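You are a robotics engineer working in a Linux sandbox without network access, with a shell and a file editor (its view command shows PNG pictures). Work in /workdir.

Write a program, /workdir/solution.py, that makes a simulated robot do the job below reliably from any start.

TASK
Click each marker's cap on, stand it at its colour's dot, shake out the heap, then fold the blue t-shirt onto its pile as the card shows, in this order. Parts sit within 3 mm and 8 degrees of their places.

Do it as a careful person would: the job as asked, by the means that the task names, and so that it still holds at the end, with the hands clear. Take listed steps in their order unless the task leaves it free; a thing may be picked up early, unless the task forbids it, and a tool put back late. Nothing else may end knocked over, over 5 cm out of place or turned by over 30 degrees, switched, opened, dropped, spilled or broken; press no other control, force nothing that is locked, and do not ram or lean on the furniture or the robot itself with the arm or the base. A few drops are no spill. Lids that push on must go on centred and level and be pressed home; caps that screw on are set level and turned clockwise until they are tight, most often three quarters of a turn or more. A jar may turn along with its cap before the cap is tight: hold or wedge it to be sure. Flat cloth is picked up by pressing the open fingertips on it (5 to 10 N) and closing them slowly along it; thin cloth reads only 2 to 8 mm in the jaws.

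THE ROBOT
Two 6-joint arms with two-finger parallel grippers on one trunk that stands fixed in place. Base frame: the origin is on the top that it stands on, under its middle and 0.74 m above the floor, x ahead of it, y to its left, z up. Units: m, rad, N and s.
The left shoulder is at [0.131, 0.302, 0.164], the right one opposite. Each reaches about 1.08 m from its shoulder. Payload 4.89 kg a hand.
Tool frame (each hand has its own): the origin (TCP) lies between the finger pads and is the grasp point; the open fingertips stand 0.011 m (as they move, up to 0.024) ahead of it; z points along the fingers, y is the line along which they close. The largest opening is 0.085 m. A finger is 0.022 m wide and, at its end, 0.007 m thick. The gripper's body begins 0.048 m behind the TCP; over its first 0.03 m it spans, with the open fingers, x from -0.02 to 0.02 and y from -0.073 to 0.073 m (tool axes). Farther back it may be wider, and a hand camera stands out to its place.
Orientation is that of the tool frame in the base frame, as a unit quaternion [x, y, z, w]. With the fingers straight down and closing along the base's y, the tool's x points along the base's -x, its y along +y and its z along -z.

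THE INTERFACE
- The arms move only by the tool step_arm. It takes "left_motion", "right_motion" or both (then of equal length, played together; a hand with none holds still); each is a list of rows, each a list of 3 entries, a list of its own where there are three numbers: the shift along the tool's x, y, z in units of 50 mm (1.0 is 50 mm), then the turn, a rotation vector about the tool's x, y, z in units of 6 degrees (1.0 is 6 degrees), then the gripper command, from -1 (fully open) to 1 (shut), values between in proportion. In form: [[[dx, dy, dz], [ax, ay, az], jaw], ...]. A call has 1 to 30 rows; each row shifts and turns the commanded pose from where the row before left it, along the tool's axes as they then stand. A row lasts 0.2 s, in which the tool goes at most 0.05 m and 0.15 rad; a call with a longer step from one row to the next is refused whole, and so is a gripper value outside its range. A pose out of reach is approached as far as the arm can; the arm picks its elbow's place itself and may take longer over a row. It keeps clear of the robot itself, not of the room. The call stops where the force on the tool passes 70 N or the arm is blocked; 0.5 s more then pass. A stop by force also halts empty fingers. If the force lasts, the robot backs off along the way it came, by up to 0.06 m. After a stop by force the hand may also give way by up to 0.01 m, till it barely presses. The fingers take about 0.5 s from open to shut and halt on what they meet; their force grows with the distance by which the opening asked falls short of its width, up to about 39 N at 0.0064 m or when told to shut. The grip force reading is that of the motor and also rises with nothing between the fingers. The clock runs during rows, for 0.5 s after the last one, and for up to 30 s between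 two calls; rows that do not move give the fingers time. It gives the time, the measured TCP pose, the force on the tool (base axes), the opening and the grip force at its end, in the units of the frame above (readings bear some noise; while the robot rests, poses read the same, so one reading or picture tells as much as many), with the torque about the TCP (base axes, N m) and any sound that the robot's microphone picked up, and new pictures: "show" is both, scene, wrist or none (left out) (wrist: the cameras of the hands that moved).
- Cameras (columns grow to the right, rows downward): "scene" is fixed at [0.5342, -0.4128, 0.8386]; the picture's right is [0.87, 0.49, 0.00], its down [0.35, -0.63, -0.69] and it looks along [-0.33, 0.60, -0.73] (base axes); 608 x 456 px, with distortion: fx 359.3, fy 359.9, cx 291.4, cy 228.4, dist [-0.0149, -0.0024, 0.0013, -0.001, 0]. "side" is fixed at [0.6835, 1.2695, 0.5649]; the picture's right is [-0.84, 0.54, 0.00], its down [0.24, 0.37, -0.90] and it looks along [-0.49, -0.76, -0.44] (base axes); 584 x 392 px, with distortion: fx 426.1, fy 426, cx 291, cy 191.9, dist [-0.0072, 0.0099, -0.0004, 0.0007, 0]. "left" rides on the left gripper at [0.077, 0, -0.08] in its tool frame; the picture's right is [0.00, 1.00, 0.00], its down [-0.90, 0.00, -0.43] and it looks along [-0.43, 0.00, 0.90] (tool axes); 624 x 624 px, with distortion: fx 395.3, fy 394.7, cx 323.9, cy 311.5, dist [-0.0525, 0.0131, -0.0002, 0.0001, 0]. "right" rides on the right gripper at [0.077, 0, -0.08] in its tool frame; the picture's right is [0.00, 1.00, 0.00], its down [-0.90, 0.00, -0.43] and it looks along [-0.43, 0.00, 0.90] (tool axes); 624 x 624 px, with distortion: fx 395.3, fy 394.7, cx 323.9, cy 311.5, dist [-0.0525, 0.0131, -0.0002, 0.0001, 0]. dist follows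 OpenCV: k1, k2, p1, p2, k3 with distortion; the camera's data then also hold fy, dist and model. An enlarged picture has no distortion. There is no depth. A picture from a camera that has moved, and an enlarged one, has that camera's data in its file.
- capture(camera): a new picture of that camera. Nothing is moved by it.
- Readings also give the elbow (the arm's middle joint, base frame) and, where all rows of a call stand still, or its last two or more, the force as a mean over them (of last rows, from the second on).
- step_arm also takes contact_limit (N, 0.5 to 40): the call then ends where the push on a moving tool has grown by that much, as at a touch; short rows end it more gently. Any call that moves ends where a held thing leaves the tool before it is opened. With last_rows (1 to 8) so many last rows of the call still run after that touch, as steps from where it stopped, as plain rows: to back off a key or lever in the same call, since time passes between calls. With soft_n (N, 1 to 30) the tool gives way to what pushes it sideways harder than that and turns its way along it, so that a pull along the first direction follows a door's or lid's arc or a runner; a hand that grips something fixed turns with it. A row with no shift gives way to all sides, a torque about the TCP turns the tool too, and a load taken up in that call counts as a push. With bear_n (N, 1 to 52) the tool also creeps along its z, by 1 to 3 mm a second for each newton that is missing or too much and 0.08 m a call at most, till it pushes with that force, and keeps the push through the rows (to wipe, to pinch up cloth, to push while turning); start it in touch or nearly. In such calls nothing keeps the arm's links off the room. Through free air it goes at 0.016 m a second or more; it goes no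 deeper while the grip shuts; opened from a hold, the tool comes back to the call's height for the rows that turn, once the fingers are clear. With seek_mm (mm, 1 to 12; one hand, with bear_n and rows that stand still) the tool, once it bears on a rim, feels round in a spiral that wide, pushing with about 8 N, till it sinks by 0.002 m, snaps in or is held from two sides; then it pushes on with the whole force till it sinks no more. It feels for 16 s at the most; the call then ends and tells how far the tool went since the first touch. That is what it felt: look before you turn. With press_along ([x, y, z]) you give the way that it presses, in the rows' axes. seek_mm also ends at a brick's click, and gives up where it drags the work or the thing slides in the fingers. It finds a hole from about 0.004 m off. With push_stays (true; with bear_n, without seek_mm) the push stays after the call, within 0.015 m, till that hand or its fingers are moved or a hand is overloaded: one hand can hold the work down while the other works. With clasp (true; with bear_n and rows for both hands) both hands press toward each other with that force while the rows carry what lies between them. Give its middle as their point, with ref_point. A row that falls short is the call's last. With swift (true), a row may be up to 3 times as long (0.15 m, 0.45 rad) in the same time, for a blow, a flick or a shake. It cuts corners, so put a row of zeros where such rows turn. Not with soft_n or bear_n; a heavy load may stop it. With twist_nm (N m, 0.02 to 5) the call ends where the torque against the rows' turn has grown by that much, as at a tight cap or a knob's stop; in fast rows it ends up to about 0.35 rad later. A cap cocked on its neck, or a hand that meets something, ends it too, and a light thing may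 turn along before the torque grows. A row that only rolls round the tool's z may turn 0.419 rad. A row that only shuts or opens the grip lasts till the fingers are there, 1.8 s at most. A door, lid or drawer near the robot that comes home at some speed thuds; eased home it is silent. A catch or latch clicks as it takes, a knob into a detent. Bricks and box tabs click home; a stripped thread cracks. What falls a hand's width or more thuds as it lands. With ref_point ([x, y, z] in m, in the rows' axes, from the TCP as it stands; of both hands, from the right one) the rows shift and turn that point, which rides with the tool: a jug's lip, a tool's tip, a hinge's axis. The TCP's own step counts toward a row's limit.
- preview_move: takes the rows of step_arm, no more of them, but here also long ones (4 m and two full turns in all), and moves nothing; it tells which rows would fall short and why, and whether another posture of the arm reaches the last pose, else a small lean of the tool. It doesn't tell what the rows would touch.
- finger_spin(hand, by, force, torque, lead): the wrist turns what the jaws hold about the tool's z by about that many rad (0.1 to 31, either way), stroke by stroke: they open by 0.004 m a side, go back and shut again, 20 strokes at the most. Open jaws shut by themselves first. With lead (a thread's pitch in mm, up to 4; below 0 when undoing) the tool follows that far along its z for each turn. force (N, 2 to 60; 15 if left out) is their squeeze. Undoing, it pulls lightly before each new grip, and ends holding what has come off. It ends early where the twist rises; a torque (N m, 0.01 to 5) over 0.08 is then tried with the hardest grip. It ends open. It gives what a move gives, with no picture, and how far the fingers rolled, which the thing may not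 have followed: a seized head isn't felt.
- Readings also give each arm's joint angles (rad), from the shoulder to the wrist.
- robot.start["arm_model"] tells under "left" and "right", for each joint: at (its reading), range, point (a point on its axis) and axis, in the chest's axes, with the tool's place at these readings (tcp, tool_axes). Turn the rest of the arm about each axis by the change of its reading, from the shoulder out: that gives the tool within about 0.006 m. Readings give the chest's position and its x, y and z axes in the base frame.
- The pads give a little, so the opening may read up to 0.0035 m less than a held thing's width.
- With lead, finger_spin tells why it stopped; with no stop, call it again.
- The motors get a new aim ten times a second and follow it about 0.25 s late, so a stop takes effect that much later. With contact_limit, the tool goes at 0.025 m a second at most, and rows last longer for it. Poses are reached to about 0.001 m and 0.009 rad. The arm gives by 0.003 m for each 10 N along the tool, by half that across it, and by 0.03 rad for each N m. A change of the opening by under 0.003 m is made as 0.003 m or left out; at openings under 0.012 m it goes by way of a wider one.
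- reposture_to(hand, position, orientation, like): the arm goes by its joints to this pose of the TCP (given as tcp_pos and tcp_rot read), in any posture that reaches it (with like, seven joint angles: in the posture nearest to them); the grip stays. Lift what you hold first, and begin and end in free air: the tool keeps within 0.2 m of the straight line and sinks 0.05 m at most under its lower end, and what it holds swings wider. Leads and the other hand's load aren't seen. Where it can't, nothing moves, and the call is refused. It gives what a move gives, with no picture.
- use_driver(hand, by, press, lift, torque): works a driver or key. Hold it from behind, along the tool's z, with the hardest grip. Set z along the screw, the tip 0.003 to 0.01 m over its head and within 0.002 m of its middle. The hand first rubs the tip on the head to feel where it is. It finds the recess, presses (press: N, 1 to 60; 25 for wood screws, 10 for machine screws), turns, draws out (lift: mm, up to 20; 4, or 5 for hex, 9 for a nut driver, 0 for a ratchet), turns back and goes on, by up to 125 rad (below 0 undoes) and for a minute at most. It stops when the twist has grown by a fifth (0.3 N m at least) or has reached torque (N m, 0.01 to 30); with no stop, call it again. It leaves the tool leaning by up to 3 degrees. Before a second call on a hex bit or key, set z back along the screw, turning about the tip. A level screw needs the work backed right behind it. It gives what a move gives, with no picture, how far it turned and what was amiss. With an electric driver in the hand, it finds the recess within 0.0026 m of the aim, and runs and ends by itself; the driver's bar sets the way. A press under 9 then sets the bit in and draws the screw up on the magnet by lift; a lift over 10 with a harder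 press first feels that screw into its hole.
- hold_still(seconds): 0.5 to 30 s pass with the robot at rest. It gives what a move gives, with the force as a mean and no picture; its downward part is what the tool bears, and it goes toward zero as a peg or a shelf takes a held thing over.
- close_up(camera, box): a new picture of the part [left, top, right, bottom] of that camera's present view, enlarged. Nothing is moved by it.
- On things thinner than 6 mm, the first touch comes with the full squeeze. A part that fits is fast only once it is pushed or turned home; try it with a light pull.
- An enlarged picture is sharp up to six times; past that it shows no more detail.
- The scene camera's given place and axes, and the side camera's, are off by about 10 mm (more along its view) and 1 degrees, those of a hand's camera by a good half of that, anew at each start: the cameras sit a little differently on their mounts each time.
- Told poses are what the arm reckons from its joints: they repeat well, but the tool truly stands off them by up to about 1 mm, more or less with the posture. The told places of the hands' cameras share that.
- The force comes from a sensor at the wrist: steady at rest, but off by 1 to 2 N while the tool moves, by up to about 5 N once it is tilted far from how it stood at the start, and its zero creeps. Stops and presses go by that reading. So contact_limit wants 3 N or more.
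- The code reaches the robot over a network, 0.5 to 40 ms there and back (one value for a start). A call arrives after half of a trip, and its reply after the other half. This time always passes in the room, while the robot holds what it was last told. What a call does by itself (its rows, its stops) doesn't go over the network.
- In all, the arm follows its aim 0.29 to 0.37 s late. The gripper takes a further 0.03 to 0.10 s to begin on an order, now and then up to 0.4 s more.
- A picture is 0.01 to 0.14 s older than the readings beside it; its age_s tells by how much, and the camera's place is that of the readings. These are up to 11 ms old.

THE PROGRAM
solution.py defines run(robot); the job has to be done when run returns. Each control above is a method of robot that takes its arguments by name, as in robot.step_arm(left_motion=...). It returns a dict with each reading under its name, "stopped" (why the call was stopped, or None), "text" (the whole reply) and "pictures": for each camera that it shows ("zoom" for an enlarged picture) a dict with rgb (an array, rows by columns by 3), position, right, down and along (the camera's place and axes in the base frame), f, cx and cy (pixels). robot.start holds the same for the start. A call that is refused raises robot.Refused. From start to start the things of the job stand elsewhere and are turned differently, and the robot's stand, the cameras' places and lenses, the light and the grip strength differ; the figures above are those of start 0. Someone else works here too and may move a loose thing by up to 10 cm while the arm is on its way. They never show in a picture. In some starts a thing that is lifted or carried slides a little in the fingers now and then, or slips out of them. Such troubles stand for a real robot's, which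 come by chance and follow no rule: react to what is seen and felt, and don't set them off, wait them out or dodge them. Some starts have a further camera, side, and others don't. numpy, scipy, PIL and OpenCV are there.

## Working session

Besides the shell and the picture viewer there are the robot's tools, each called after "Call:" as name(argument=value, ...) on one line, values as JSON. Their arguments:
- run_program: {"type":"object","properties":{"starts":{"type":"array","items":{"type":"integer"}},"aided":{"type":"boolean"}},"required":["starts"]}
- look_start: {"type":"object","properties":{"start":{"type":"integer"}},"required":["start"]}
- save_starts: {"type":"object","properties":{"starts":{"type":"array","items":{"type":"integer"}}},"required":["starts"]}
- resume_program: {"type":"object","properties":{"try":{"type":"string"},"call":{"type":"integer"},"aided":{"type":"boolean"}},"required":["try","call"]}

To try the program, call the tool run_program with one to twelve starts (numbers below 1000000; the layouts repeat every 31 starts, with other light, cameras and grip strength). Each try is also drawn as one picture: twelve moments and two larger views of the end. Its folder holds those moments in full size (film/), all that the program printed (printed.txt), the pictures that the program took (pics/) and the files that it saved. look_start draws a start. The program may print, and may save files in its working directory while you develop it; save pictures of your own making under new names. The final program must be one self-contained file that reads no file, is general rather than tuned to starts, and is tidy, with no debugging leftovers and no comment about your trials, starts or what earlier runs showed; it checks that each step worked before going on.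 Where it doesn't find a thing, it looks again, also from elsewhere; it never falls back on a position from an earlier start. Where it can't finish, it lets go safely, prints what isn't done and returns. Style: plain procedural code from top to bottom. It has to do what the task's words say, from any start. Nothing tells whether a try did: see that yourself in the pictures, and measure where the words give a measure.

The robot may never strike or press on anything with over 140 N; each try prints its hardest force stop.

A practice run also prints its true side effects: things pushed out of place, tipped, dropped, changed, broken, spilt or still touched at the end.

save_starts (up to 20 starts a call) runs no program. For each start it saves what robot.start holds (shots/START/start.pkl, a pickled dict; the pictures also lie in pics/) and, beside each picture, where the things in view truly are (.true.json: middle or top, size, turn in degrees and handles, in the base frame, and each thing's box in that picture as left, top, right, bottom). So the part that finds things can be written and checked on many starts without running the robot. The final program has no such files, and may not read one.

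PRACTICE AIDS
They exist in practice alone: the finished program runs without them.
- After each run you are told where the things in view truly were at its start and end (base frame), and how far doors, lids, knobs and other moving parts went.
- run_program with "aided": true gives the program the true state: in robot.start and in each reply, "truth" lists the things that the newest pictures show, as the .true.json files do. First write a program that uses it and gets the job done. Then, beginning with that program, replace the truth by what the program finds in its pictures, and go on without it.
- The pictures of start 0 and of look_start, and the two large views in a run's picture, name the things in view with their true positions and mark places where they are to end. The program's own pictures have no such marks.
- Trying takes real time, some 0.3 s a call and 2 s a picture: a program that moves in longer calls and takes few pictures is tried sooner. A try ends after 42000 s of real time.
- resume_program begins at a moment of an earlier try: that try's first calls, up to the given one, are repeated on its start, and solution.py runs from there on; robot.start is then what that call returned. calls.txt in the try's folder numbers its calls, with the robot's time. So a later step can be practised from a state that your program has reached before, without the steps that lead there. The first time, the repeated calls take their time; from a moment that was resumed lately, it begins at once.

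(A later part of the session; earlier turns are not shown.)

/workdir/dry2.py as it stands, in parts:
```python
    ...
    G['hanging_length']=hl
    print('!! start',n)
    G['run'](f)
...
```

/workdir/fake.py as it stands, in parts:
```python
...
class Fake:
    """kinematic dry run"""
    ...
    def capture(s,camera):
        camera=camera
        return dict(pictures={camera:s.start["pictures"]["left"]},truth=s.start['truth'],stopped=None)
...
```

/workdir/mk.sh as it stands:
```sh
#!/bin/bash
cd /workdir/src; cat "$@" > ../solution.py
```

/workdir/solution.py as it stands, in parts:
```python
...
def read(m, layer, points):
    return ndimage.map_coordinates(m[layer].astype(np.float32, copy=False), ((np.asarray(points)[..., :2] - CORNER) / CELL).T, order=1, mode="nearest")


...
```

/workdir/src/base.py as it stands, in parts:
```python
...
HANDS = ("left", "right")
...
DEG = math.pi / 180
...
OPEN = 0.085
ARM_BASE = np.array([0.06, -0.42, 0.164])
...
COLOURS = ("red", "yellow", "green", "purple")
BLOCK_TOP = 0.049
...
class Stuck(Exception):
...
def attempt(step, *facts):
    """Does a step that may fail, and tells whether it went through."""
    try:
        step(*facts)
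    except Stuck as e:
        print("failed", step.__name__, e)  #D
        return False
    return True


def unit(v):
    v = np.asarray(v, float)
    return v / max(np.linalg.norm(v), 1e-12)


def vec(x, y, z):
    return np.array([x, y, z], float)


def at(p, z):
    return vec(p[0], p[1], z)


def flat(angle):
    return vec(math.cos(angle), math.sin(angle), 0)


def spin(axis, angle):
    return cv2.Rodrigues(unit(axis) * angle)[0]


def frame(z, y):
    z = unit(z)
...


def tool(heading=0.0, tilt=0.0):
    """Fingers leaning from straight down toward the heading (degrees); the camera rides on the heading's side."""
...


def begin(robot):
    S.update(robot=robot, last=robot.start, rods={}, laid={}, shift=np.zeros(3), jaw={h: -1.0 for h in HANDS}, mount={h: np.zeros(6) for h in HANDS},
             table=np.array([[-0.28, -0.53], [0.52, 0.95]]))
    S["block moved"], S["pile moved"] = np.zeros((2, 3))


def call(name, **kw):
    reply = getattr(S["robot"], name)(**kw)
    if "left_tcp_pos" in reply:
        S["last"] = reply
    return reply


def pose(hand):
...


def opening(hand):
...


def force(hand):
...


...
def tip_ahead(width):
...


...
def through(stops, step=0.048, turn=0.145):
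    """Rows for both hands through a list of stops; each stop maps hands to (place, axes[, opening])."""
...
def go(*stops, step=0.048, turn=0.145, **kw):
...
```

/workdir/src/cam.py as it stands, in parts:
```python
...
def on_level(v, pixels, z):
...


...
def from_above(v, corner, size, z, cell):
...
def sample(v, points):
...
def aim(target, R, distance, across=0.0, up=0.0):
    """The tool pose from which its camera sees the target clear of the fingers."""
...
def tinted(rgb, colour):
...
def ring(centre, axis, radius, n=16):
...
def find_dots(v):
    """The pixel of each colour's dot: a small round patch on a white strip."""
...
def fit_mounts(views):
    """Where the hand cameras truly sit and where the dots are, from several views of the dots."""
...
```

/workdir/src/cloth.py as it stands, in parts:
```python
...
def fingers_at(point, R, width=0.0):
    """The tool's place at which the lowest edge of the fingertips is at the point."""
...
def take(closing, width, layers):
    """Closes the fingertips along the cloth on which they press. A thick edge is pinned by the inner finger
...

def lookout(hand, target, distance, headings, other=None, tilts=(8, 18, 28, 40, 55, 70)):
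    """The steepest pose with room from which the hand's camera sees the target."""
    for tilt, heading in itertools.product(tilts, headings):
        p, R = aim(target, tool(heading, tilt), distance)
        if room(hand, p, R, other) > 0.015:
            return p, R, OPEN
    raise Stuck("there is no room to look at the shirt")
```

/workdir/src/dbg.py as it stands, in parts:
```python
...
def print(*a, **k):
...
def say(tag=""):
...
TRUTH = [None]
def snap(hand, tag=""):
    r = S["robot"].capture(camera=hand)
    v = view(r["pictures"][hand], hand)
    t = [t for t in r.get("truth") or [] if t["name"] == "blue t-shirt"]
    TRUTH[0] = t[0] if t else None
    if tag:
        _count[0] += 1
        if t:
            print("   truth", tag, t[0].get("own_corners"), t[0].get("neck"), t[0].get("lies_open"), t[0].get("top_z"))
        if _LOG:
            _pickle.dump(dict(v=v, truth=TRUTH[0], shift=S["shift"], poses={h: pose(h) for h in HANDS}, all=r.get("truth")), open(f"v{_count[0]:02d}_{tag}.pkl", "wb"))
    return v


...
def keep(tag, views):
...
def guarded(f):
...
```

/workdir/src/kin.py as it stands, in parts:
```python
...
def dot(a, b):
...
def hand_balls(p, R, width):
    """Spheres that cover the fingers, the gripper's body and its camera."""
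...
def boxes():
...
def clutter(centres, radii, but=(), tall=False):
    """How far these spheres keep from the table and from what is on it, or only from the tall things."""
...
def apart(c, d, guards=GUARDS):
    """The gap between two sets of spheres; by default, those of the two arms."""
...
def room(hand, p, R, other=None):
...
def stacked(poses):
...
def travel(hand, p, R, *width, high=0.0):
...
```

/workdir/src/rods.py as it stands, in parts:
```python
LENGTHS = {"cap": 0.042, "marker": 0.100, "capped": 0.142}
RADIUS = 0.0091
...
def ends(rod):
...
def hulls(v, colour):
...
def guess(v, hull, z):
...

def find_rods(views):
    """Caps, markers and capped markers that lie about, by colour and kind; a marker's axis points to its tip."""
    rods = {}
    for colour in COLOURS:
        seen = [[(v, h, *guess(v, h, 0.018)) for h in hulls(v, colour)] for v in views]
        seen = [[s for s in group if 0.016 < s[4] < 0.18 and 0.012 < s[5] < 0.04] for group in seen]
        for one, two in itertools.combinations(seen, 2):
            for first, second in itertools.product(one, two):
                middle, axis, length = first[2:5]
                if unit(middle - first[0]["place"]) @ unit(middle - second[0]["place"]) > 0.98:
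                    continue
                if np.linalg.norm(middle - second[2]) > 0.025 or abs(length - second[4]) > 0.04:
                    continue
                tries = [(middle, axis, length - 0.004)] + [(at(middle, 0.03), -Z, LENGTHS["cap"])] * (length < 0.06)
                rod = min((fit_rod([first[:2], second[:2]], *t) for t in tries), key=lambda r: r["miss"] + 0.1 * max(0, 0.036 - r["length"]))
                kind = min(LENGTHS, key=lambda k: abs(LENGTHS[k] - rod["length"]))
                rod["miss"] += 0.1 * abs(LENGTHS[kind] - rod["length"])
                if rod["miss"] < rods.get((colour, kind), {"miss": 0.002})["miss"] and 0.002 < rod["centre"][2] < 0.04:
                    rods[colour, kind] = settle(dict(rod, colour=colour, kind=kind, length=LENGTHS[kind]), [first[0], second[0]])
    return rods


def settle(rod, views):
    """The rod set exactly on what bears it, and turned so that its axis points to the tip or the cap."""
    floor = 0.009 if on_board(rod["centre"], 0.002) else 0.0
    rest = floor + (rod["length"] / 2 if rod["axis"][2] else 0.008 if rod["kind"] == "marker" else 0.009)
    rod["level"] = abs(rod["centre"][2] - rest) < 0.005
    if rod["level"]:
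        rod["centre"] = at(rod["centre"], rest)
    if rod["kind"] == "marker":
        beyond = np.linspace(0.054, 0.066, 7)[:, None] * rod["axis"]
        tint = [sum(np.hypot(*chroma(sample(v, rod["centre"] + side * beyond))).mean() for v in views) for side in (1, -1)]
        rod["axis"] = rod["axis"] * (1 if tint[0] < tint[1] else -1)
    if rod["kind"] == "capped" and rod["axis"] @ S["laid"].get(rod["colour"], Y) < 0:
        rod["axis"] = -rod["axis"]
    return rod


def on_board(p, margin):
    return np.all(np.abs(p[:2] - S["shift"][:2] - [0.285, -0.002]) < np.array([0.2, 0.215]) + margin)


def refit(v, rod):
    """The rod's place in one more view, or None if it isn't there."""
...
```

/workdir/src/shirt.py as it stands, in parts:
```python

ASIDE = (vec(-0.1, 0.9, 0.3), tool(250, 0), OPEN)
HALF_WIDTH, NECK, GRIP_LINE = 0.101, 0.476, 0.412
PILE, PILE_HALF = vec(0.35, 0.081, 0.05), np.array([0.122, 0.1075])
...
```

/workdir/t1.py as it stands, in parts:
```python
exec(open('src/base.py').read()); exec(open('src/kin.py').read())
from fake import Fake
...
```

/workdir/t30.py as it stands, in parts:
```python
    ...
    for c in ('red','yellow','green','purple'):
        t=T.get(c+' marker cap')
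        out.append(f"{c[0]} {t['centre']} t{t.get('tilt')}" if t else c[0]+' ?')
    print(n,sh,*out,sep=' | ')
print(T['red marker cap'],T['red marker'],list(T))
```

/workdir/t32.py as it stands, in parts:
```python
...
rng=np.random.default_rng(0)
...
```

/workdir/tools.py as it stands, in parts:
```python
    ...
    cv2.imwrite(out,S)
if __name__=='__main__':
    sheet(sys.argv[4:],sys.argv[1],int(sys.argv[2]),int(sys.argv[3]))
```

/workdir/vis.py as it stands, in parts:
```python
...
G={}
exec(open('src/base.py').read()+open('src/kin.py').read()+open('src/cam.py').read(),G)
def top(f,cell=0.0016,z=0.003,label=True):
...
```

```bash
cd /workdir && cp src/markers.py src/markers_v1.py && cp src/rods.py src/rods_v1.py && python - <<'E'
import re
def sub(f,a,b,n=1):
    s=open(f).read(); assert s.count(a)>=1,(f,a); open(f,'w').write(s.replace(a,b) if n==0 else s.replace(a,b,n))
sub('src/base.py','''    """Does a step that may fail, and tells whether it went through."""
    try:
        step(*facts)
    except Stuck as e:
        print("failed", step.__name__, e)  #D
        return False
    return True
''','''    """Does a step that may fail, and tells whether it went through."""
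    try:
        step(*facts)
    except Stuck as trouble:
        S["trouble"] = str(trouble)
        failed(trouble)  #D
        return False
    return True
''')
sub('src/base.py','rods={}, laid={}, shift','rods={}, held={}, laid={}, dice=np.random.default_rng(0), shift')
sub('src/base.py','''    reply = getattr(S["robot"], name)(**kw)
''','''    try:
        reply = getattr(S["robot"], name)(**kw)
    except S["robot"].Refused as refusal:
        raise Stuck(f"a call was refused: {refusal}")
''')
s=open('src/cam.py').read()
s=re.sub(r'def from_above.*?\n\n\n','',s,flags=re.S)
open('src/cam.py','w').write(s)
sub('src/rods.py','''def find_rods(views):
    """Caps, markers and capped markers that lie about, by colour and kind; a marker's axis points to its tip."""
    rods = {}
    for colour in COLOURS:
        seen = [[(v, h, *guess(v, h, 0.018)) for h in hulls(v, colour)] for v in views]''','''def find_rods(views, colours):
    """Caps, markers and capped markers that lie about, by colour and kind; a marker's axis points to its tip."""
    rods = {}
    for colour, level in itertools.product(colours, (0.018, 0.056)):
        seen = [[(v, h, *guess(v, h, level)) for h in hulls(v, colour)] for v in views]''')
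sub('src/rods.py','''[(at(middle, 0.03), -Z, LENGTHS["cap"])]''','''[(middle + 0.012 * Z, -Z, LENGTHS["cap"])]''')
sub('src/rods.py','''                rod["miss"] += 0.1 * abs(LENGTHS[kind] - rod["length"])
                if rod["miss"] < rods.get((colour, kind), {"miss": 0.002})["miss"] and 0.002 < rod["centre"][2] < 0.04:''','''                floor = floor_under(rod["centre"])
                rod["miss"] += 0.1 * abs(LENGTHS[kind] - rod["length"]) + 0.0007 * (floor > 0.03)
                if rod["miss"] < rods.get((colour, kind), {"miss": 0.002})["miss"] and 0 < rod["centre"][2] - floor < 0.031:''')
sub('src/rods.py','''    floor = 0.009 if on_board(rod["centre"], 0.002) else 0.0
    rest = floor + (''','''    rest = floor_under(rod["centre"]) + (''')
sub('src/rods.py','''def on_board(p, margin):
    return np.all(np.abs(p[:2] - S["shift"][:2] - [0.285, -0.002]) < np.array([0.2, 0.215]) + margin)
''','''def floor_under(p):
    return max([0.0] + [high[2] for low, high in boxes()[[0, 3, 4]] if (low[:2] - 0.002 < p[:2]).all() and (p[:2] < high[:2] + 0.002).all()])
''')
open('src/dbg.py','a').write('''

def failed(e):
    import traceback
    print("STUCK", e, [f.name for f in traceback.extract_tb(e.__traceback__)][1:], S["last"]["time"])


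def true_rods(tag):
    r = S["robot"].capture(camera="scene")
    print("   true", tag, *[f"{t['name']} {t['centre']} {t.get('tilt')}" for t in r.get("truth") or [] if "marker" in t["name"]], sep=" | ")
''')
sub('src/dbg.py','''    TRUTH[0] = t[0] if t else None
''','''    TRUTH[0] = t[0] if t else None
    v["truth"] = r.get("truth")
''')
E
cat > src/markers.py <<'E'


PARK = {"left": (vec(0.34, 0.72, 0.32), tool(180, 0)), "right": (vec(0.50, -0.30, 0.30), tool(180, 0))}
ASIDE = (vec(-0.1, 0.9, 0.3), tool(250, 0), OPEN)
SLOPES = [tool(heading, tilt)[:, 2] for tilt in (0, 15, 30, 45, 57) for heading in range(0, 360, 20 if tilt else 360)]


def lookout(hand, target, distance, headings, other=None, tilts=(8, 18, 28, 40, 55, 70)):
    """The steepest pose with room from which the hand's camera sees the target."""
    for tilt, heading in itertools.product(tilts, headings):
        p, R = aim(target, tool(heading, tilt), distance)
        if room(hand, p, R, other) > 0.015:
            return p, R, OPEN
    raise Stuck("there is no room to look")


def add_view(views, target, distance, heading, tilt):
    """Adds the right hand's view of the target from about this heading and tilt."""
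    travel("right", *lookout("right", target, distance, heading + np.array([0, -20, 20, -40]), None, (tilt, tilt + 15)), high=0.12)
    views.append(snap("right"))


def park(hand):
    travel(hand, *PARK[hand], high=0.12)


def step_aside(hand):
    travel(hand, vec(0.47, -0.39, 0.10) + S["shift"] if hand == "right" else vec(0.42, 0.50, 0.10), tool(180, 0), high=0.085)


def grip(hand, width):
    go({hand: (*pose(hand), width)})


def place_room(middle):
    """Sets where the board and the table are, from the middle of the dots."""
    S["shift"] = at(middle - [0.1475, 0.108, 0], 0)
    S["table"] = np.array([[-0.33, -0.63], [0.52, 0.80]]) + S["shift"][:2]


def set_up_cameras():
    """Finds the marker block and measures, from its dots, how both hand cameras sit."""
    park("left")
    for place in [(0.42, -0.03, 0.40), (0.36, 0.10, 0.34), (0.40, -0.12, 0.34)]:
        travel("right", vec(*place), tool(180, 24))
        views = [snap("right")]
        dots = find_dots(views[0])
        if len(dots) == len(COLOURS):
            break
    else:
        raise Stuck("the marker block's dots aren't found")
    middle = on_level(views[0], list(dots.values()), BLOCK_TOP).mean(0)
    place_room(middle)
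    for hand, turn, start in (("right", 1, 180), ("left", -1, 155)):
        for heading, tilt, distance, across in [(0, 12, 0.30, 0), (0, 45, 0.22, 0), (-55, 30, 0.21, 0.15), (5, 28, 0.24, -0.3)]:
            p, R = aim(middle, tool(start + turn * heading, tilt), distance, across, 0.1)
            if room(hand, p, R) > 0.005:
                travel(hand, p, R)
                views.append(snap(hand))
        park(hand)
    if fit_mounts(views) > 1.5:
        raise Stuck("the views of the dots don't agree")
    place_room(dots_middle())


def dots_middle():
    return np.mean(list(S["dots"].values()), axis=0)


def along_block():
    ordered = sorted(S["dots"].values(), key=lambda p: p[1])
    return unit(at(ordered[-1] - ordered[0], 0))


def hole_of(colour):
    return at(S["dots"][colour] + 0.0283 * np.cross(Z, along_block()), BLOCK_TOP)


def find_block():
    """Measures anew where the dots are, from two near views that agree."""
    target, found = dots_middle(), []
    for heading, tilt, distance in [(180, 12, 0.30), (180, 45, 0.22), (150, 30, 0.22), (180, 30, 0.38), (200, 35, 0.24), (170, 25, 0.24)]:
        views = []
        dots = find_dots(views[0]) if attempt(add_view, views, target, distance, heading, tilt) else {}
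        if len(dots) == len(COLOURS):
            found.append(on_level(views[0], [dots[c] for c in COLOURS], BLOCK_TOP))
            target = found[-1].mean(0)
        if len(found) > 1 and np.abs(found[-1] - found[-2]).max() < 0.003:
            print("block", (np.mean(found[-2:], axis=0) - list(S["dots"].values()))[[0, 3], :2].ravel() * 1000, np.abs(found[-1] - found[-2]).max())  #D
            S["dots"] = dict(zip(COLOURS, np.mean(found[-2:], axis=0)))
            S["block moved"] = at(dots_middle() - [0.1475, 0.108, 0] - S["shift"], 0)
            return
    raise Stuck("the marker block's dots aren't found")


def slide_block(moved):
    """Slides the block by its near end till it stands so far from where it was at first."""
    for _ in range(3):
        if np.linalg.norm(moved - S["block moved"]) < 0.006:
            return
        along = along_block()
        R = tool(math.atan2(along[1], along[0]) / DEG + 180, -35)
        p = dots_middle() - 0.072 * along + 0.0205 * np.cross(Z, along) - 0.024 * Z - 0.008 * R[:, 2]
        travel("right", p - 0.06 * R[:, 2], R, OPEN, high=0.10)
        if not go(right=(p, R), step=0.01, contact_limit=5)["stopped"]:
            grip("right", 0.064)
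            go(right=(p + moved - S["block moved"], R), step=0.005, contact_limit=12)
            say("slid")  #D
            grip("right", OPEN)
        go(right=(pose("right")[0] - 0.07 * R[:, 2], R))
        S["dots"] = {c: spot + at(pose("right")[0] + 0.07 * R[:, 2] - p, 0) for c, spot in S["dots"].items()}
        carry_standing()
        find_block()
        carry_standing()
    raise Stuck("the marker block doesn't slide")


def standing_rod(colour):
    return {"colour": colour, "kind": "standing", "length": LENGTHS["capped"], "centre": at(hole_of(colour), 0.088), "axis": Z}


def carry_standing():
    S["rods"].update({(colour, kind): standing_rod(colour) for colour, kind in S["rods"] if kind == "standing"})


def clear_the_shoulder():
    """Slides the block away if the left shoulder would sweep through markers that stand in it."""
    x, y, _ = max(map(hole_of, COLOURS), key=lambda p: p[1]) - ARM_BASE * [1, -1, 1]
    slide_block(S["block moved"] - max(0, y + math.sqrt(max(0.252 ** 2 - x ** 2, 0))) * Y)


def known(colour):
    kinds = {kind for c, kind in S["rods"] if c == colour}
    return bool(kinds & {"capped", "standing"}) or kinds == {"cap", "marker"}


def survey():
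    """Looks over the board, then farther and from more sides, till every marker and cap is found."""
    ways = [(0.33, -0.10, 0.36, 180, 22), (0.15, -0.12, 0.33, 180, 10), (0.30, -0.12, 0.30, 215, 38), (0.15, -0.12, 0.30, 140, 35),
            (0.05, -0.04, 0.30, 140, 12), (0.05, -0.04, 0.34, 200, 30), (0.05, -0.17, 0.30, 190, 30), (0.05, -0.02, 0.30, 100, 25),
            (0.30, -0.28, 0.35, 200, 15), (0.30, -0.28, 0.35, 150, 40), (0.35, 0.15, 0.35, 140, 15), (0.35, 0.15, 0.35, 190, 40),
            (0.20, 0.08, 0.33, 90, 8), (0.12, 0.18, 0.38, 130, 20), (-0.12, -0.12, 0.42, 170, 35), (-0.12, 0.0, 0.42, 130, 30)]
    views, standing = [], {key: rod for key, rod in S["rods"].items() if rod["kind"] == "standing"}
    park("left")
    for k, (x, y, *way) in enumerate(ways):
        attempt(add_view, views, vec(x, y, 0.02) + S["shift"], *(way + S["dice"].normal(size=3) * [0.01, 6, 3]))
        if k >= 3 and k % 2:
            S["rods"] = standing | find_rods(views, [c for c in COLOURS if (c, "standing") not in standing])
            if all(map(known, COLOURS)):
                break
    keep("survey", views)  #D
    print("survey", len(views), *[f"\n   {key} {r['centre']} {r['axis']} {r.get('miss', 0):.4f} {r.get('level')}" for key, r in S["rods"].items()])  #D


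def hover_over(p, R):
    return p - 0.045 * R[..., 2] + 0.03 * Z, R


def grasps(rod, hand, spots, slopes, slant=0.85, lengthwise=False):
    """Ways to take the rod at these spots along it, with the fingers along each slope, the best first: (place, axes, opening)."""
    found, size = [], rod["length"] if lengthwise else 0.0185
    for z, spot, side in itertools.product([z for z in slopes if abs(z @ rod["axis"]) < slant], spots, (1, -1)):
        across = unit(np.cross(z, rod["axis"]))
        R = frame(z - (z @ rod["axis"]) * rod["axis"], side * rod["axis"]) if lengthwise else frame(z, side * across)
        point, sine = rod["centre"] + spot * (across if lengthwise else rod["axis"]), abs(R[:, 2] @ rod["axis"])
        free = room(hand, *stacked([(point - 0.017 * R[:, 2], R), hover_over(point - 0.017 * R[:, 2], R)])).min()
        for depth, gap in itertools.product((0.016, 0.012, 0.009, 0.0078, 0.0068) if free > 0.008 else (), (0.008, 0.003)):
            p = point - (tip_ahead(size) - 0.0036 - (depth - 0.0036 - 0.0074 * sine) / math.sqrt(1 - sine ** 2)) * R[:, 2]
            if min(clutter(*hand_balls(p, R, w), but=[(rod["colour"], rod["kind"])]) for w in (size, size + 2 * gap)) > 0.001:
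                merit = min(free, 0.03) / 3 + min(depth, 0.009) + gap - 0.008 * R[2, 2] - 0.3 * abs(spot - spots[0])
                found.append((merit + 0.002 * S["failures"] * S["dice"].random(), p, R, size + 2 * gap))
                break
    return [way[1:] for way in sorted(found, key=lambda way: -way[0])]


def in_tool(rod, p, R):
    """The rod as it sits between the fingers of a tool at this pose."""
    return dict(rod, centre=R.T @ (rod["centre"] - p) * [1, 0, 1], axis=R.T @ rod["axis"])


def holding(held, centre, axis, roll=0.0):
    """The tool pose that gives the held rod this middle and axis, with the fingers rolled by so much from their steepest."""
    mine = frame(held["axis"], Z if abs(held["axis"][2]) < 0.99 else X)
    R = spin(axis, roll * DEG) @ frame(axis, -Z if abs(axis[2]) < 0.99 else X) @ mine.T
    return centre - R @ held["centre"], R


def check_hold(*hands):
    if any(opening(hand) < 0.01 for hand in hands):
        raise Stuck("a cap or marker isn't in the fingers")


def pick(hand, rod, p, R, width):
    """Looks at the rod once more from just above, takes it and lifts it."""
    travel(hand, *hover_over(p, R), max(width, 0.04), high=0.10)
    views = [snap(hand)]
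    seen = refit(views[0], rod) or (rod if S["failures"] % 2 else None)
    if seen is None:
        keep("lost", views)  #D
        raise Stuck("a cap or marker is no longer where it was")
    turn = spin(Z, math.atan2(np.cross(rod["axis"], seen["axis"])[2], rod["axis"] @ seen["axis"]))
    p, R = seen["centre"] + turn @ (p - rod["centre"]), turn @ R
    print("pick", hand, rod["colour"], rod["kind"], "moved", seen["centre"] - rod["centre"], "z", R[:, 2], "x", R[:, 0], width, S["last"]["time"])  #D
    go({hand: (p - 0.03 * R[:, 2], R, width), "rows": 3})
    if go({hand: (p, R), "step": 0.005}, contact_limit=5)["stopped"] and np.linalg.norm(pose(hand)[0] - p) > 0.003:
        go({hand: hover_over(p, R)})
        raise Stuck("the fingers met something on their way down")
    grip(hand, 0.0)
    p, R = pose(hand)
    S["held"][hand] = in_tool(seen, p, R)
    del S["rods"][rod["colour"], rod["kind"]]
    go({hand: (p + 0.015 * Z, R), "step": 0.008}, {hand: hover_over(p, R)})
    say("lifted")  #D
    check_hold(hand)


def lay_down(hand, *wishes):
    """Puts the held rod down flat where there is room; if it can, with the wished middle and axis."""
    held, best = S["held"][hand], (-np.inf,)
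    spots = [(vec(x, y, 0) + S["shift"], flat(a * DEG)) for x in (0.15, 0.19, 0.23, 0.285, 0.34, 0.395, 0.45) for y in (-0.16, -0.12, -0.07)
             for a in (range(0, 360, 45) if held["kind"] == "cap" else (45, 90, 135, 180))]
    for k, (spot, axis) in enumerate([*wishes, *spots]):
        rod = dict(held, centre=at(spot, 0.0192), axis=axis, level=True)
        p, R = holding(held, rod["centre"], axis)
        centres = np.linspace(ends(rod)[0], ends(rod)[1] + 0.03 * axis * (rod["kind"] == "marker"), 8)
        if min(clutter(centres + 0.004 * Z, np.full(8, 0.0095)), clutter(*hand_balls(p + 0.003 * Z, R, opening(hand) + 0.012))) > 0:
            wide = min(clutter(centres + 0.012 * Z, np.full(8, 0.0095)), 0.012) + min([np.linalg.norm(r["centre"] - spot) for r in S["rods"].values()] + [0.07])
            free = min(room(hand, p, R), room(hand, at(hover_over(p, R)[0], 0.11), R))
            merit = wide + min(free, 0.03) + min(np.linalg.norm((spot - ARM_BASE)[:2]), 0.33) / 2 + (k < len(wishes))
            if free > 0.008 and merit > best[0]:
                best = (merit, p, R, rod)
    if len(best) == 1:
        raise Stuck("there is no room to put a thing down")
    _, p, R, rod = best
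    travel(hand, p + 0.025 * Z, R, high=0.085)
    go({hand: (p - 0.002 * Z, R), "step": 0.004}, contact_limit=3)
    print("laid", rod["centre"], rod["axis"], pose(hand)[0] - p)  #D
    grip(hand, opening(hand) + 0.014)
    del S["held"][hand]
    S["rods"][rod["colour"], rod["kind"]], S["laid"][rod["colour"]] = dict(rod, centre=at(rod["centre"], 0.018)), rod["axis"]
    go({hand: (pose(hand)[0] - 0.03 * R[:, 2], R)}, {hand: (at(hover_over(p, R)[0], 0.11), R)})
    step_aside(hand)


def drag_out(rod):
    """Presses on a rod that the fingers can't get around, and draws it lengthwise to where there is more room."""
    key, best = (rod["colour"], rod["kind"]), (0.008,)
    for way, heading, tilt in itertools.product((1, -1), range(0, 360, 15), range(-50, 51, 10)):
        R, along = tool(heading, tilt), way * unit(at(rod["axis"], 0))
        p = fingers_at(rod["centre"] + 0.008 * along + RADIUS * Z, R)
        poses = stacked([hover_over(p, R), (p, R), (p + 0.035 * along, R), (p + 0.07 * along, R), hover_over(p + 0.07 * along, R)])
        ahead = [clutter(rod["centre"][None] + far * along + 0.02 * Z, np.zeros(1), but=[key]) for far in rod["length"] / 2 + np.linspace(0.01, 0.07, 7)]
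        free = min(room("right", *poses).min(), clutter(*hand_balls(*poses, 0.0), but=[key]).min() + 0.008, 0.025)
        best = max(best, (free + (free > 0.008) * (np.mean(ahead) + 0.003 * abs(R[:, 1] @ along) - 0.00005 * abs(tilt)), p, R, along), key=lambda b: b[0])
    if len(best) == 1:
        raise Stuck(f"the {rod['colour']} {rod['kind']} can't be reached")
    _, p, R, along = best
    print("drag", key, best[0], R[:, 2], R[:, 1], along)  #D
    travel("right", *hover_over(p, R), 0.0, high=0.10)
    go(right=(p + 0.012 * Z, R))
    go(right=(p + 0.001 * Z, R), step=0.004)
    go({"right": pose("right"), "rows": 3}, {"right": (pose("right")[0] + 0.07 * along, R), "step": 0.004}, bear_n=4)
    say("dragged")  #D
    go({"right": (pose("right")[0] + 0.008 * Z, R), "step": 0.003}, {"right": hover_over(*pose("right"))})
    del S["rods"][key]


def move_into_the_open(rod):
    """Puts a rod that lies awkwardly where it is easier to take."""
    for hand, lengthwise in itertools.product(("right", "left"), (False, True)):
        if not lengthwise:
            ways = grasps(rod, hand, (0, 0.007, -0.007, 0.014, -0.014), SLOPES)
        elif rod["kind"] == "cap" and rod["axis"][2] == 0:
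            ways = grasps(rod, hand, (0, 0.005, -0.005, 0.008, -0.008), SLOPES, 0.2, True)
        if ways:
            pick(hand, rod, *ways[0])
            return lay_down(hand)
    drag_out(rod)


def meeting(cap, marker):
    """How the left hand brings the marker and the right one the cap together: the room that they have, the marker's way and the two poses."""
    joint, best = vec(0.34, -0.11, 0.085) + S["shift"], (-np.inf,)
    for heading, mine, theirs in itertools.product(range(150, 391, 30), (-45, -25, 0, 25, 45), (-45, -25, 0, 25, 45)):
        way = flat(heading * DEG)
        a, b = holding(marker, joint - 0.05 * way, way, mine), holding(cap, joint + 0.021 * way, -way, theirs)
        free = min(room("left", *a, b), room("right", *b, a), 0.04) - 0.0001 * (abs(mine) + abs(theirs))
        if free > best[0]:
            (c, r), (d, s) = hand_balls(*a, 0.03), hand_balls(*b, 0.04)
            free = min(free, apart(c, d, r[:, None] + s), 3 * clutter(c, r), 3 * clutter(d, s), room("right", b[0] + 0.06 * way, b[1], a))
            best = max(best, (free, way, a, b), key=lambda m: m[0])
    print("meeting", best[0], best[1], best[2][1][:, 2], best[3][1][:, 2])  #D
    if best[0] < 0.002:
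        raise Stuck("the hands have no room to meet")
    return best[1:]


def mouth_side(cap):
    """1 if the held cap's axis points to its mouth, else -1: the end that faces the camera is either a plain disc or a ring."""
    v, (p, R) = snap("right"), pose("right")
    centre, axis = p + R @ cap["centre"], R @ cap["axis"]
    side = 1 if axis @ (v["place"] - centre) > 0 else -1
    keep("mouth", [dict(v, centre=centre, axis=side * axis)])  #D
    for beyond in np.linspace(0.017, 0.025, 9):
        end = centre + side * axis * beyond
        disc = sample(v, np.vstack([ring(end, axis, r) for r in (0.002, 0.004, 0.0055, 0.007)]))
        past = sample(v, ring(end + side * axis * 0.003, axis, RADIUS))
        if tinted(disc, cap["colour"]).mean() > 0.95 and tinted(past, cap["colour"]).mean() < 0.7 and np.log(disc.max(1) + 6).std() < 0.06:
            print("mouth away")  #D
            return -side
    print("mouth near")  #D
    return side


def push_together():
    """Puts the held cap over the held marker's tip and pushes till it clicks. False if the tip meets the cap's closed end."""
    way, a, (p, R) = meeting(S["held"]["right"], S["held"]["left"])
    travel("left", *a, high=0.085)
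    travel("right", p + 0.048 * way, R, high=0.085)
    go(right=(p - 0.004 * way, R), step=0.004, contact_limit=4)
    check_hold(*HANDS)
    inside = (pose("right")[0] - p) @ way < 0.014
    print("short by", round((pose("right")[0] - p) @ way, 4))  #D
    for _ in range(24 * int(inside)):
        heard = go(right=(pose("right")[0] - 0.002 * way, R)).get("heard")
        if heard:
            print("heard", heard, round(force("right") @ way), round((pose("right")[0] - pose("left")[0] - p + a[0]) @ way, 4))  #D
            check_hold(*HANDS)
            return True
        if force("right") @ way > 52:
            break
    say("no click")  #D
    go(right=(p + 0.06 * way, R), step=0.012)
    step_aside("right")
    return False


def click_cap(colour):
    """Takes the cap in the right hand and the marker in the left, clicks them together and lays the marker back."""
    cap, marker = S["rods"][colour, "cap"], S["rods"][colour, "marker"]
    step_aside("right")
    for_cap, for_marker = grasps(cap, "right", (0, 0.006, -0.006), SLOPES, 0.4), grasps(marker, "left", (-0.018,), SLOPES[:19], 0.3)
    for rod, ways in [(cap, for_cap), (marker, for_marker)]:
        if not (ways and rod["level"]):
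            return move_into_the_open(rod)
    pick("right", cap, *for_cap[0])
    S["held"]["right"]["axis"] *= mouth_side(S["held"]["right"])
    step_aside("right")
    pick("left", marker, *for_marker[0])
    if not push_together():
        S["held"]["right"]["axis"] *= -1
        if not push_together():
            raise Stuck(f"the {colour} cap doesn't click on")
    held = S["held"]["left"]
    S["held"] = {"left": dict(held, kind="capped", length=LENGTHS["capped"], centre=held["centre"] + 0.021 * held["axis"])}
    grip("right", 0.035)
    p, R = pose("right")
    go(right=(p - 0.05 * R[:, 2], R))
    step_aside("right")
    lay_down("left", (marker["centre"] + 0.018 * marker["axis"], marker["axis"]))


def stands(colour):
    """Whether a picture shows the marker, with its cap, upright in its hole."""
    for heading, tilt in [(180, 50), (160, 60), (200, 45)]:
        views = []
        if attempt(add_view, views, at(hole_of(colour), 0.10), 0.26, heading, tilt):
            share = tinted(sample(views[0], hole_of(colour) + np.linspace(0.005, 0.105, 40)[:, None] * Z), colour).mean()
            print("stands", colour, share, *[(t["centre"], t.get("tilt")) for t in views[0].get("truth") or [] if t["name"] in (colour + " marker", "marker block")], hole_of(colour))  #D
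            if share > 0.75:
                return True
    return False


def stand(colour):
    """Takes the capped marker aslant, turns it upright and lowers it into the hole at its dot."""
    clear_the_shoulder()
    rod, hole, front, best = S["rods"][colour, "capped"], hole_of(colour), np.cross(along_block(), Z), (0.005,)
    slopes = [unit(-Z - math.tan(tilt * DEG) * rod["axis"]) for tilt in (30, 40)]
    for rank, way in enumerate(grasps(rod, "right", (0.015, 0.0), slopes) * rod["level"]):
        for roll in range(0, 360, 15):
            q, Q = holding(in_tool(rod, *way[:2]), standing_rod(colour)["centre"], Z, roll)
            poses = stacked([(q, Q), (q + 0.06 * Z, Q), (q + 0.07 * Z + 0.13 * front, Q), (q + 0.05 * front, Q)])
            free = min(room("right", *poses).min(), 3 * clutter(*hand_balls(*poses, 0.028)).min(), 0.03)
            best = max(best, (free - 0.02 * (1 + unit(at(Q[:, 2], 0)) @ front) - 0.0003 * rank, way, roll), key=lambda b: b[0])
    if len(best) == 1:
        return move_into_the_open(rod)
    print("stand", colour, best[0], best[2])  #D
    pick("right", rod, *best[1])
    p, R = holding(S["held"]["right"], hole + rod["length"] / 2 * Z, Z, best[2])
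    travel("right", at(pose("right")[0], 0.17), pose("right")[1])
    travel("right", p + 0.04 * Z + 0.13 * front, R)
    v = snap("right")
    keep("carry", [v])  #D
    moves = [np.linalg.norm(on_level(v, pixel, BLOCK_TOP) - S["dots"][c]) for c, pixel in find_dots(v).items()]
    print("dots", np.array(moves))  #D
    if moves and np.median(moves) > 0.008:
        raise Stuck("the marker block has been moved")
    go({"right": (p + 0.025 * Z, R)}, {"right": (p + 0.012 * Z, R), "step": 0.01})
    if go(right=(p - 0.015 * Z, R), step=0.003, contact_limit=3)["stopped"] and pose("right")[0][2] > p[2] - 0.008:
        check_hold("right")
        print("touch", p - pose("right")[0])  #D
        call("step_arm", right_motion=[[[0, 0, 0], [0, 0, 0], 1.0]] * 3, bear_n=6, seek_mm=5, press_along=(R.T @ -Z).tolist())
    go(right=(at(pose("right")[0], p[2] - 0.045), R), step=0.004, contact_limit=4)
    check_hold("right")
    print("sunk", p - pose("right")[0], force("right"))  #D
    if pose("right")[0][2] > p[2] - 0.02:
        go({"right": (at(pose("right")[0], p[2] + 0.04), R), "step": 0.01}, {"right": (p + 0.04 * Z + 0.13 * front, R)})
        raise Stuck(f"the {colour} marker doesn't go into its hole")
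    grip("right", 0.028)
    del S["held"]["right"]
    q = pose("right")[0] - 0.04 * unit(at(R[:, 2], 0))
    go({"right": (q, R), "step": 0.015}, {"right": (at(q + 0.05 * front, 0.17), R)})
    S["rods"][colour, "standing"] = standing_rod(colour)
    if not stands(colour):
        del S["rods"][colour, "standing"]
        raise Stuck(f"the {colour} marker doesn't stand in its hole")


def put_rods_down():
    """Lays down whatever the hands still hold, and forgets where the loose things were."""
    for hand in ("right", "left"):
        if hand not in S["held"] or opening(hand) < 0.01:
            S["held"].pop(hand, None)
            attempt(grip, hand, max(0.035, opening(hand)))
        attempt(step_aside, hand)
    for hand in list(S["held"]):
        if not any(attempt(lay_down, hand) or hand not in S["held"] for _ in range(3)):
            raise Stuck("a cap or marker can't be put down")
    survey()
    find_block()


def place_markers():
    """Caps all markers, then stands them up. A colour with which that fails waits till the others have had their turn."""
    failures = dict.fromkeys(COLOURS, 0)
    for _ in range(40):
        if not all(known(c) or failures[c] > 5 for c in COLOURS):
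            survey()
        failures = {c: count + 3 * (not known(c)) for c, count in failures.items()}
        loose = [c for c in COLOURS if (c, "standing") not in S["rods"] and failures[c] < 6]
        if not loose:
            return
        bare = [c for c in loose if (c, "capped") not in S["rods"]]
        order = sorted(filter(known, bare), key=lambda c: -S["rods"][c, "cap"]["centre"][0]) if bare else sorted(loose, key=lambda c: -S["dots"][c][1])
        if order:
            colour = min(order, key=lambda c: failures[c] // 2)
            S["failures"] = failures[colour]
            if not attempt(click_cap if bare else stand, colour):
                failures[colour] += 1
                attempt(put_rods_down)
E
python - <<'E'
import re
s=open('/workdir/src/cloth.py').read()
s=s[:s.index('\n\ndef lookout')]
open('/workdir/src/cloth.py','w').write(s)
s=open('/workdir/src/shirt.py').read()
s=s.replace('ASIDE = (vec(-0.1, 0.9, 0.3), tool(250, 0), OPEN)\n','')
open('/workdir/src/shirt.py','w').write(s)
E
cat > src/m1.py <<'E'


def run(robot):
    begin(robot)
    def job():
        set_up_cameras()
        place_markers()
        travel("left", *ASIDE, high=0.12)
        slide_block(np.zeros(3))
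        print("RESULT", [c for c in COLOURS if not stands(c)], S["last"]["time"])
    guarded(job)
E
cat > drym.py <<'E'
import sys, os, numpy as np, traceback, time, math
from fake import Fake
np.set_printoptions(precision=3,suppress=True,linewidth=200)
AX={(8,'purple'):(0.03,1,0),(25,'purple'):(-0.844,0.536,0),(21,'purple'):(0.867,-0.499,0),(9,'yellow'):(0,1,0),(5,'purple'):(1,0.1,0),(15,'purple'):(1,0,0),(16,'purple'):(1,-0.1,0),(23,'purple'):(1,0,0),(26,'purple'):(1,0,0)}
def patch(G,f,seed):
    S=G['S']; T={t['name']:t for t in f.start['truth']}; rng=np.random.default_rng(seed)
    sh=np.round((np.array(T["red marker"]["centre"]) - [0.34, -0.121, 0.017]) / 0.05) * 0.05
    world={}
    for k,c in enumerate(G['COLOURS']):
        world[c,'marker']=dict(colour=c,kind='marker',length=0.1,level=True,miss=0,centre=np.array(T[c+' marker']['centre'])-[0,0.016,0],axis=G['Y'].copy())
        t=T.get(c+' marker cap')
        a=-G['Z'] if t['tilt']==0 else G['unit'](AX[seed%31,c]) if (seed%31,c) in AX else G['flat'](rng.uniform(0,6.28))
        world[c,'cap']=dict(colour=c,kind='cap',length=0.042,miss=0,level=t['tilt'] in (0,90,91),centre=np.array(t['centre']),axis=a)
    def setup():
        S['dots']={c:np.array([0.1475,0.048+0.04*k,0.049])+sh for k,c in enumerate(G['COLOURS'])}
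        G['place_room'](G['dots_middle']())
        G['park']('left'); G['park']('right')
    def find(views,colours):
        world.update(S['rods'])
        return {k:r for k,r in world.items() if k[0] in colours and (k[1]=='capped' or (k[0],'capped') not in world)}
    def block(): S['block moved']=G['at'](G['dots_middle']()-[0.1475,0.108,0]-S['shift'],0)
    drag=G['drag_out']
    def drag2(rod):
        drag(rod); p,R=G['pose']('right'); tip=G['tip_of']('right')+0.045*R[:,2]
        world[rod['colour'],rod['kind']]=dict(rod,centre=G['at'](rod['centre']+0.07*G['unit'](G['at'](tip-rod['centre'],0)),rod['centre'][2]))
    G.update(set_up_cameras=setup,find_rods=find,refit=lambda v,rod: rod,mouth_side=lambda cap: rng.choice([1,-1]),find_block=block,find_dots=lambda v:{},drag_out=drag2)
    G['tinted']=lambda rgb,c: np.ones(len(rgb))
    step=f.step_arm
    f.step_arm=lambda **k: dict(step(**k),heard='snap')
if __name__=='__main__':
  for n in sys.argv[1:]:
    os.environ['START']=n
    G={}
    exec(open('solution.py').read(),G)
    f=Fake(int(n)%31,G); patch(G,f,int(n))
    print('!! start',n); t=time.time()
    try: G['run'](f)
    except Exception as e: print('!!',repr(e),[l.split('line')[1] for l in traceback.format_exc().splitlines() if 'File' in l][1:])
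    print('!! time',f.r['time'],round(time.time()-t))
E
./mk.sh base.py kin.py cam.py dbg.py rods.py markers.py cloth.py m1.py; python drym.py 8 2>&1 | grep -vE "^   |^\[" | cut -c1-200
```

```text
!! start 8
survey 4 
pick right green cap moved [0. 0. 0.] z [ 0.  0. -1.] x [-0.418  0.909  0.   ] 0.0345 17.5
pick left green marker moved [0. 0. 0.] z [ 0.  0. -1.] x [0. 1. 0.] 0.0345 29.9
meeting 0.017879486285024344 [-0.866  0.5    0.   ] [-0.354 -0.612 -0.707] [ 0.354  0.612 -0.707]
short by -0.004
heard snap 0 -0.006
laid [ 0.285 -0.019  0.019] [0. 1. 0.] [ 0.    -0.    -0.002]
pick right red cap moved [0. 0. 0.] z [ 0.  0. -1.] x [-0.464  0.886  0.   ] 0.0345 60.7
pick left red marker moved [0. 0. 0.] z [ 0.  0. -1.] x [0. 1. 0.] 0.0345 71.5
meeting 0.017879486285024344 [-0.866  0.5    0.   ] [-0.354 -0.612 -0.707] [ 0.354  0.612 -0.707]
short by -0.004
heard snap 0 -0.006
laid [ 0.34  -0.019  0.019] [0. 1. 0.] [ 0.    -0.    -0.002]
pick right yellow cap moved [0. 0. 0.] z [-0.243  0.089 -0.966] x [ 0.966 -0.063 -0.249] 0.0345 104.9
pick left yellow marker moved [0. 0. 0.] z [ 0.  0. -1.] x [0. 1. 0.] 0.0345 118.3
meeting 0.022654973739977415 [0.866 0.5   0.   ] [ 0.354 -0.612 -0.707] [-0.559  0.468 -0.685]
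short by -0.004
heard snap 0 -0.0059
laid [ 0.45  -0.019  0.019] [0. 1. 0.] [ 0.    -0.    -0.002]
drag ('purple', 'cap') 0.049731355841546365 [-0.74  -0.198 -0.643] [-0.259  0.966  0.   ] [-0.03 -1.   -0.  ]
survey 4 
pick right purple cap moved [0. 0. 0.] z [-0.707  0.021 -0.707] x [-0.707  0.021  0.707] 0.058 178.6
laid [ 0.15  -0.02   0.019] [-0.707  0.707  0.   ] [-0.    -0.    -0.002]
pick right purple cap moved [0. 0. 0.] z [ 0.  0. -1.] x [ 0.707 -0.707  0.   ] 0.0345 197.1
pick left purple marker moved [0. 0. 0.] z [ 0.  0. -1.] x [0. 1. 0.] 0.0345 210.7
meeting 0.018083006032600997 [-0.866  0.5    0.   ] [-0.354 -0.612 -0.707] [ 0.354  0.612 -0.707]
short by -0.004
heard snap 0 -0.006
laid [ 0.395 -0.019  0.019] [0. 1. 0.] [ 0.    -0.    -0.002]
!! call 129 (19 rows) close {('right', 'gaps'): (-0.0, 18)} {'right': [0.13, 0.04, 0.03]}
!! call 130 (1 rows) close {('right', 'gaps'): (-0.0, 0)} {'right': [0.13, 0.04, 0.03]}
!! call 131 (2 rows) close {('right', 'gaps'): (-0.0, 0)} {'right': [0.13, -0.0, 0.09]}
pick right purple capped moved [0. 0. 0.] z [ 0.  0. -1.] x [0. 1. 0.] 0.0345 262.0
laid [ 0.19  -0.02   0.019] [0. 1. 0.] [ 0.    -0.    -0.002]
pick right purple capped moved [0. 0. 0.] z [ 0.  0. -1.] x [0. 1. 0.] 0.0345 279.2
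laid [ 0.19  -0.02   0.019] [0. 1. 0.] [ 0.     0.    -0.002]
pick right purple capped moved [0. 0. 0.] z [ 0.  0. -1.] x [0. 1. 0.] 0.0345 295.6
laid [ 0.19  -0.02   0.019] [0. 1. 0.] [ 0.     0.    -0.002]
pick right purple capped moved [0. 0. 0.] z [ 0.  0. -1.] x [0. 1. 0.] 0.0345 312.0
laid [ 0.19  -0.02   0.019] [0. 1. 0.] [ 0.     0.    -0.002]
pick right purple capped moved [0. 0. 0.] z [ 0.  0. -1.] x [0. 1. 0.] 0.0345 328.4
laid [ 0.19  -0.02   0.019] [0. 1. 0.] [ 0.     0.    -0.002]
pick right purple capped moved [0. 0. 0.] z [ 0.  0. -1.] x [0. 1. 0.] 0.0345 344.8
laid [ 0.19  -0.02   0.019] [0. 1. 0.] [ 0.     0.    -0.002]
pick right purple capped moved [0. 0. 0.] z [ 0.  0. -1.] x [0. 1. 0.] 0.0345 361.2
laid [ 0.19  -0.02   0.019] [0. 1. 0.] [ 0.     0.    -0.002]
pick right purple capped moved [0. 0. 0.] z [ 0.  0. -1.] x [0. 1. 0.] 0.0345 377.6
laid [ 0.19  -0.02   0.019] [0. 1. 0.] [ 0.     0.    -0.002]
pick right purple capped moved [0. 0. 0.] z [ 0.  0. -1.] x [0. 1. 0.] 0.0345 394.0
laid [ 0.19  -0.02   0.019] [0. 1. 0.] [ 0.     0.    -0.002]
pick right purple capped moved [0. 0. 0.] z [ 0.  0. -1.] x [0. 1. 0.] 0.0345 410.4
laid [ 0.19  -0.02   0.019] [0. 1. 0.] [ 0.     0.    -0.002]
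pick right purple capped moved [0. 0. 0.] z [ 0.  0. -1.] x [0. 1. 0.] 0.0345 426.8
laid [ 0.19  -0.02   0.019] [0. 1. 0.] [ 0.     0.    -0.002]
pick right purple capped moved [0. 0. 0.] z [ 0.  0. -1.] x [0. 1. 0.] 0.0345 443.2
laid [ 0.19  -0.02   0.019] [0. 1. 0.] [ 0.     0.    -0.002]
pick right purple capped moved [0. 0. 0.] z [ 0.  0. -1.] x [0. 1. 0.] 0.0345 459.6
laid [ 0.19  -0.02   0.019] [0. 1. 0.] [ 0.     0.    -0.002]
pick right purple capped moved [0. 0. 0.] z [ 0.  0. -1.] x [0. 1. 0.] 0.0345 476.0
laid [ 0.19  -0.02   0.019] [0. 1. 0.] [ 0.     0.    -0.002]
pick right purple capped moved [0. 0. 0.] z [ 0.  0. -1.] x [0. 1. 0.] 0.0345 492.4
laid [ 0.19  -0.02   0.019] [0. 1. 0.] [ 0.     0.    -0.002]
pick right purple capped moved [0. 0. 0.] z [ 0.  0. -1.] x [0. 1. 0.] 0.0345 508.8
laid [ 0.19  -0.02   0.019] [0. 1. 0.] [ 0.     0.    -0.002]
pick right purple capped moved [0. 0. 0.] z [ 0.  0. -1.] x [0. 1. 0.] 0.0345 525.2
laid [ 0.19  -0.02   0.019] [0. 1. 0.] [ 0.     0.    -0.002]
pick right purple capped moved [0. 0. 0.] z [ 0.  0. -1.] x [0. 1. 0.] 0.0345 541.6
laid [ 0.19  -0.02   0.019] [0. 1. 0.] [ 0.     0.    -0.002]
pick right purple capped moved [0. 0. 0.] z [ 0.  0. -1.] x [0. 1. 0.] 0.0345 558.0
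laid [ 0.19  -0.02   0.019] [0. 1. 0.] [ 0.     0.    -0.002]
pick right purple capped moved [0. 0. 0.] z [ 0.  0. -1.] x [0. 1. 0.] 0.0345 574.4
laid [ 0.19  -0.02   0.019] [0. 1. 0.] [ 0.     0.    -0.002]
pick right purple capped moved [0. 0. 0.] z [ 0.  0. -1.] x [0. 1. 0.] 0.0345 590.8
laid [ 0.19  -0.02   0.019] [0. 1. 0.] [ 0.     0.    -0.002]
pick right purple capped moved [0. 0. 0.] z [ 0.  0. -1.] x [0. 1. 0.] 0.0345 607.2
laid [ 0.19  -0.02   0.019] [0. 1. 0.] [ 0.     0.    -0.002]
pick right purple capped moved [0. 0. 0.] z [ 0.  0. -1.] x [0. 1. 0.] 0.0345 623.6
laid [ 0.19  -0.02   0.019] [0. 1. 0.] [ 0.     0.    -0.002]
pick right purple capped moved [0. 0. 0.] z [ 0.  0. -1.] x [0. 1. 0.] 0.0345 640.0
laid [ 0.19  -0.02   0.019] [0. 1. 0.] [ 0.     0.    -0.002]
pick right purple capped moved [0. 0. 0.] z [ 0.  0. -1.] x [0. 1. 0.] 0.0345 656.4
laid [ 0.19  -0.02   0.019] [0. 1. 0.] [ 0.     0.    -0.002]
pick right purple capped moved [0. 0. 0.] z [ 0.  0. -1.] x [0. 1. 0.] 0.0345 672.8
laid [ 0.19  -0.02   0.019] [0. 1. 0.] [ 0.     0.    -0.002]
pick right purple capped moved [0. 0. 0.] z [ 0.  0. -1.] x [0. 1. 0.] 0.0345 689.2
laid [ 0.19  -0.02   0.019] [0. 1. 0.] [ 0.     0.    -0.002]
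pick right purple capped moved [0. 0. 0.] z [ 0.  0. -1.] x [0. 1. 0.] 0.0345 705.6
laid [ 0.19  -0.02   0.019] [0. 1. 0.] [ 0.     0.    -0.002]
pick right purple capped moved [0. 0. 0.] z [ 0.  0. -1.] x [0. 1. 0.] 0.0345 722.0
laid [ 0.19  -0.02   0.019] [0. 1. 0.] [ 0.     0.    -0.002]
pick right purple capped moved [0. 0. 0.] z [ 0.  0. -1.] x [0. 1. 0.] 0.0345 738.4
laid [ 0.19  -0.02   0.019] [0. 1. 0.] [ 0.     0.    -0.002]
pick right purple capped moved [0. 0. 0.] z [ 0.  0. -1.] x [0. 1. 0.] 0.0345 754.8
laid [ 0.19  -0.02   0.019] [0. 1. 0.] [ 0.     0.    -0.002]
pick right purple capped moved [0. 0. 0.] z [ 0.  0. -1.] x [0. 1. 0.] 0.0345 771.2
laid [ 0.19  -0.02   0.019] [0. 1. 0.] [ 0.     0.    -0.002]
pick right purple capped moved [0. 0. 0.] z [ 0.  0. -1.] x [0. 1. 0.] 0.0345 787.6
laid [ 0.19  -0.02   0.019] [0. 1. 0.] [ 0.     0.    -0.002]
pick right purple capped moved [0. 0. 0.] z [ 0.  0. -1.] x [0. 1. 0.] 0.0345 804.0
laid [ 0.19  -0.02   0.019] [0. 1. 0.] [ 0.     0.    -0.002]
!! call 473 (19 rows) close {('right', 'gaps'): (0.003, 18)} {'right': [0.13, 0.0, 0.08]}
!! call 474 (7 rows) close {('right', 'gaps'): (-0.001, 3)} {'right': [0.13, 0.04, 0.03]}
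!! call 475 (1 rows) close {('right', 'gaps'): (-0.0, 0)} {'right': [0.13, 0.04, 0.03]}
!! call 476 (19 rows) close {('right', 'gaps'): (-0.004, 18)} {'right': [0.13, 0.13, 0.03]}
!! call 477 (1 rows) close {('right', 'gaps'): (-0.004, 0)} {'right': [0.13, 0.13, 0.03]}
stands red 1.0 ([0.34, -0.021, 0.017], 90) ([0.127, 0.208, 0.029], 0) [0.119 0.148 0.049]
stands yellow 1.0 ([0.45, -0.021, 0.017], 90) ([0.127, 0.208, 0.029], 0) [0.119 0.188 0.049]
stands green 1.0 ([0.285, -0.021, 0.017], 90) ([0.127, 0.208, 0.029], 0) [0.119 0.228 0.049]
stands purple 1.0 ([0.395, -0.021, 0.017], 90) ([0.127, 0.208, 0.029], 0) [0.119 0.268 0.049]
RESULT [] 839.2
!! time 839.2 81
```

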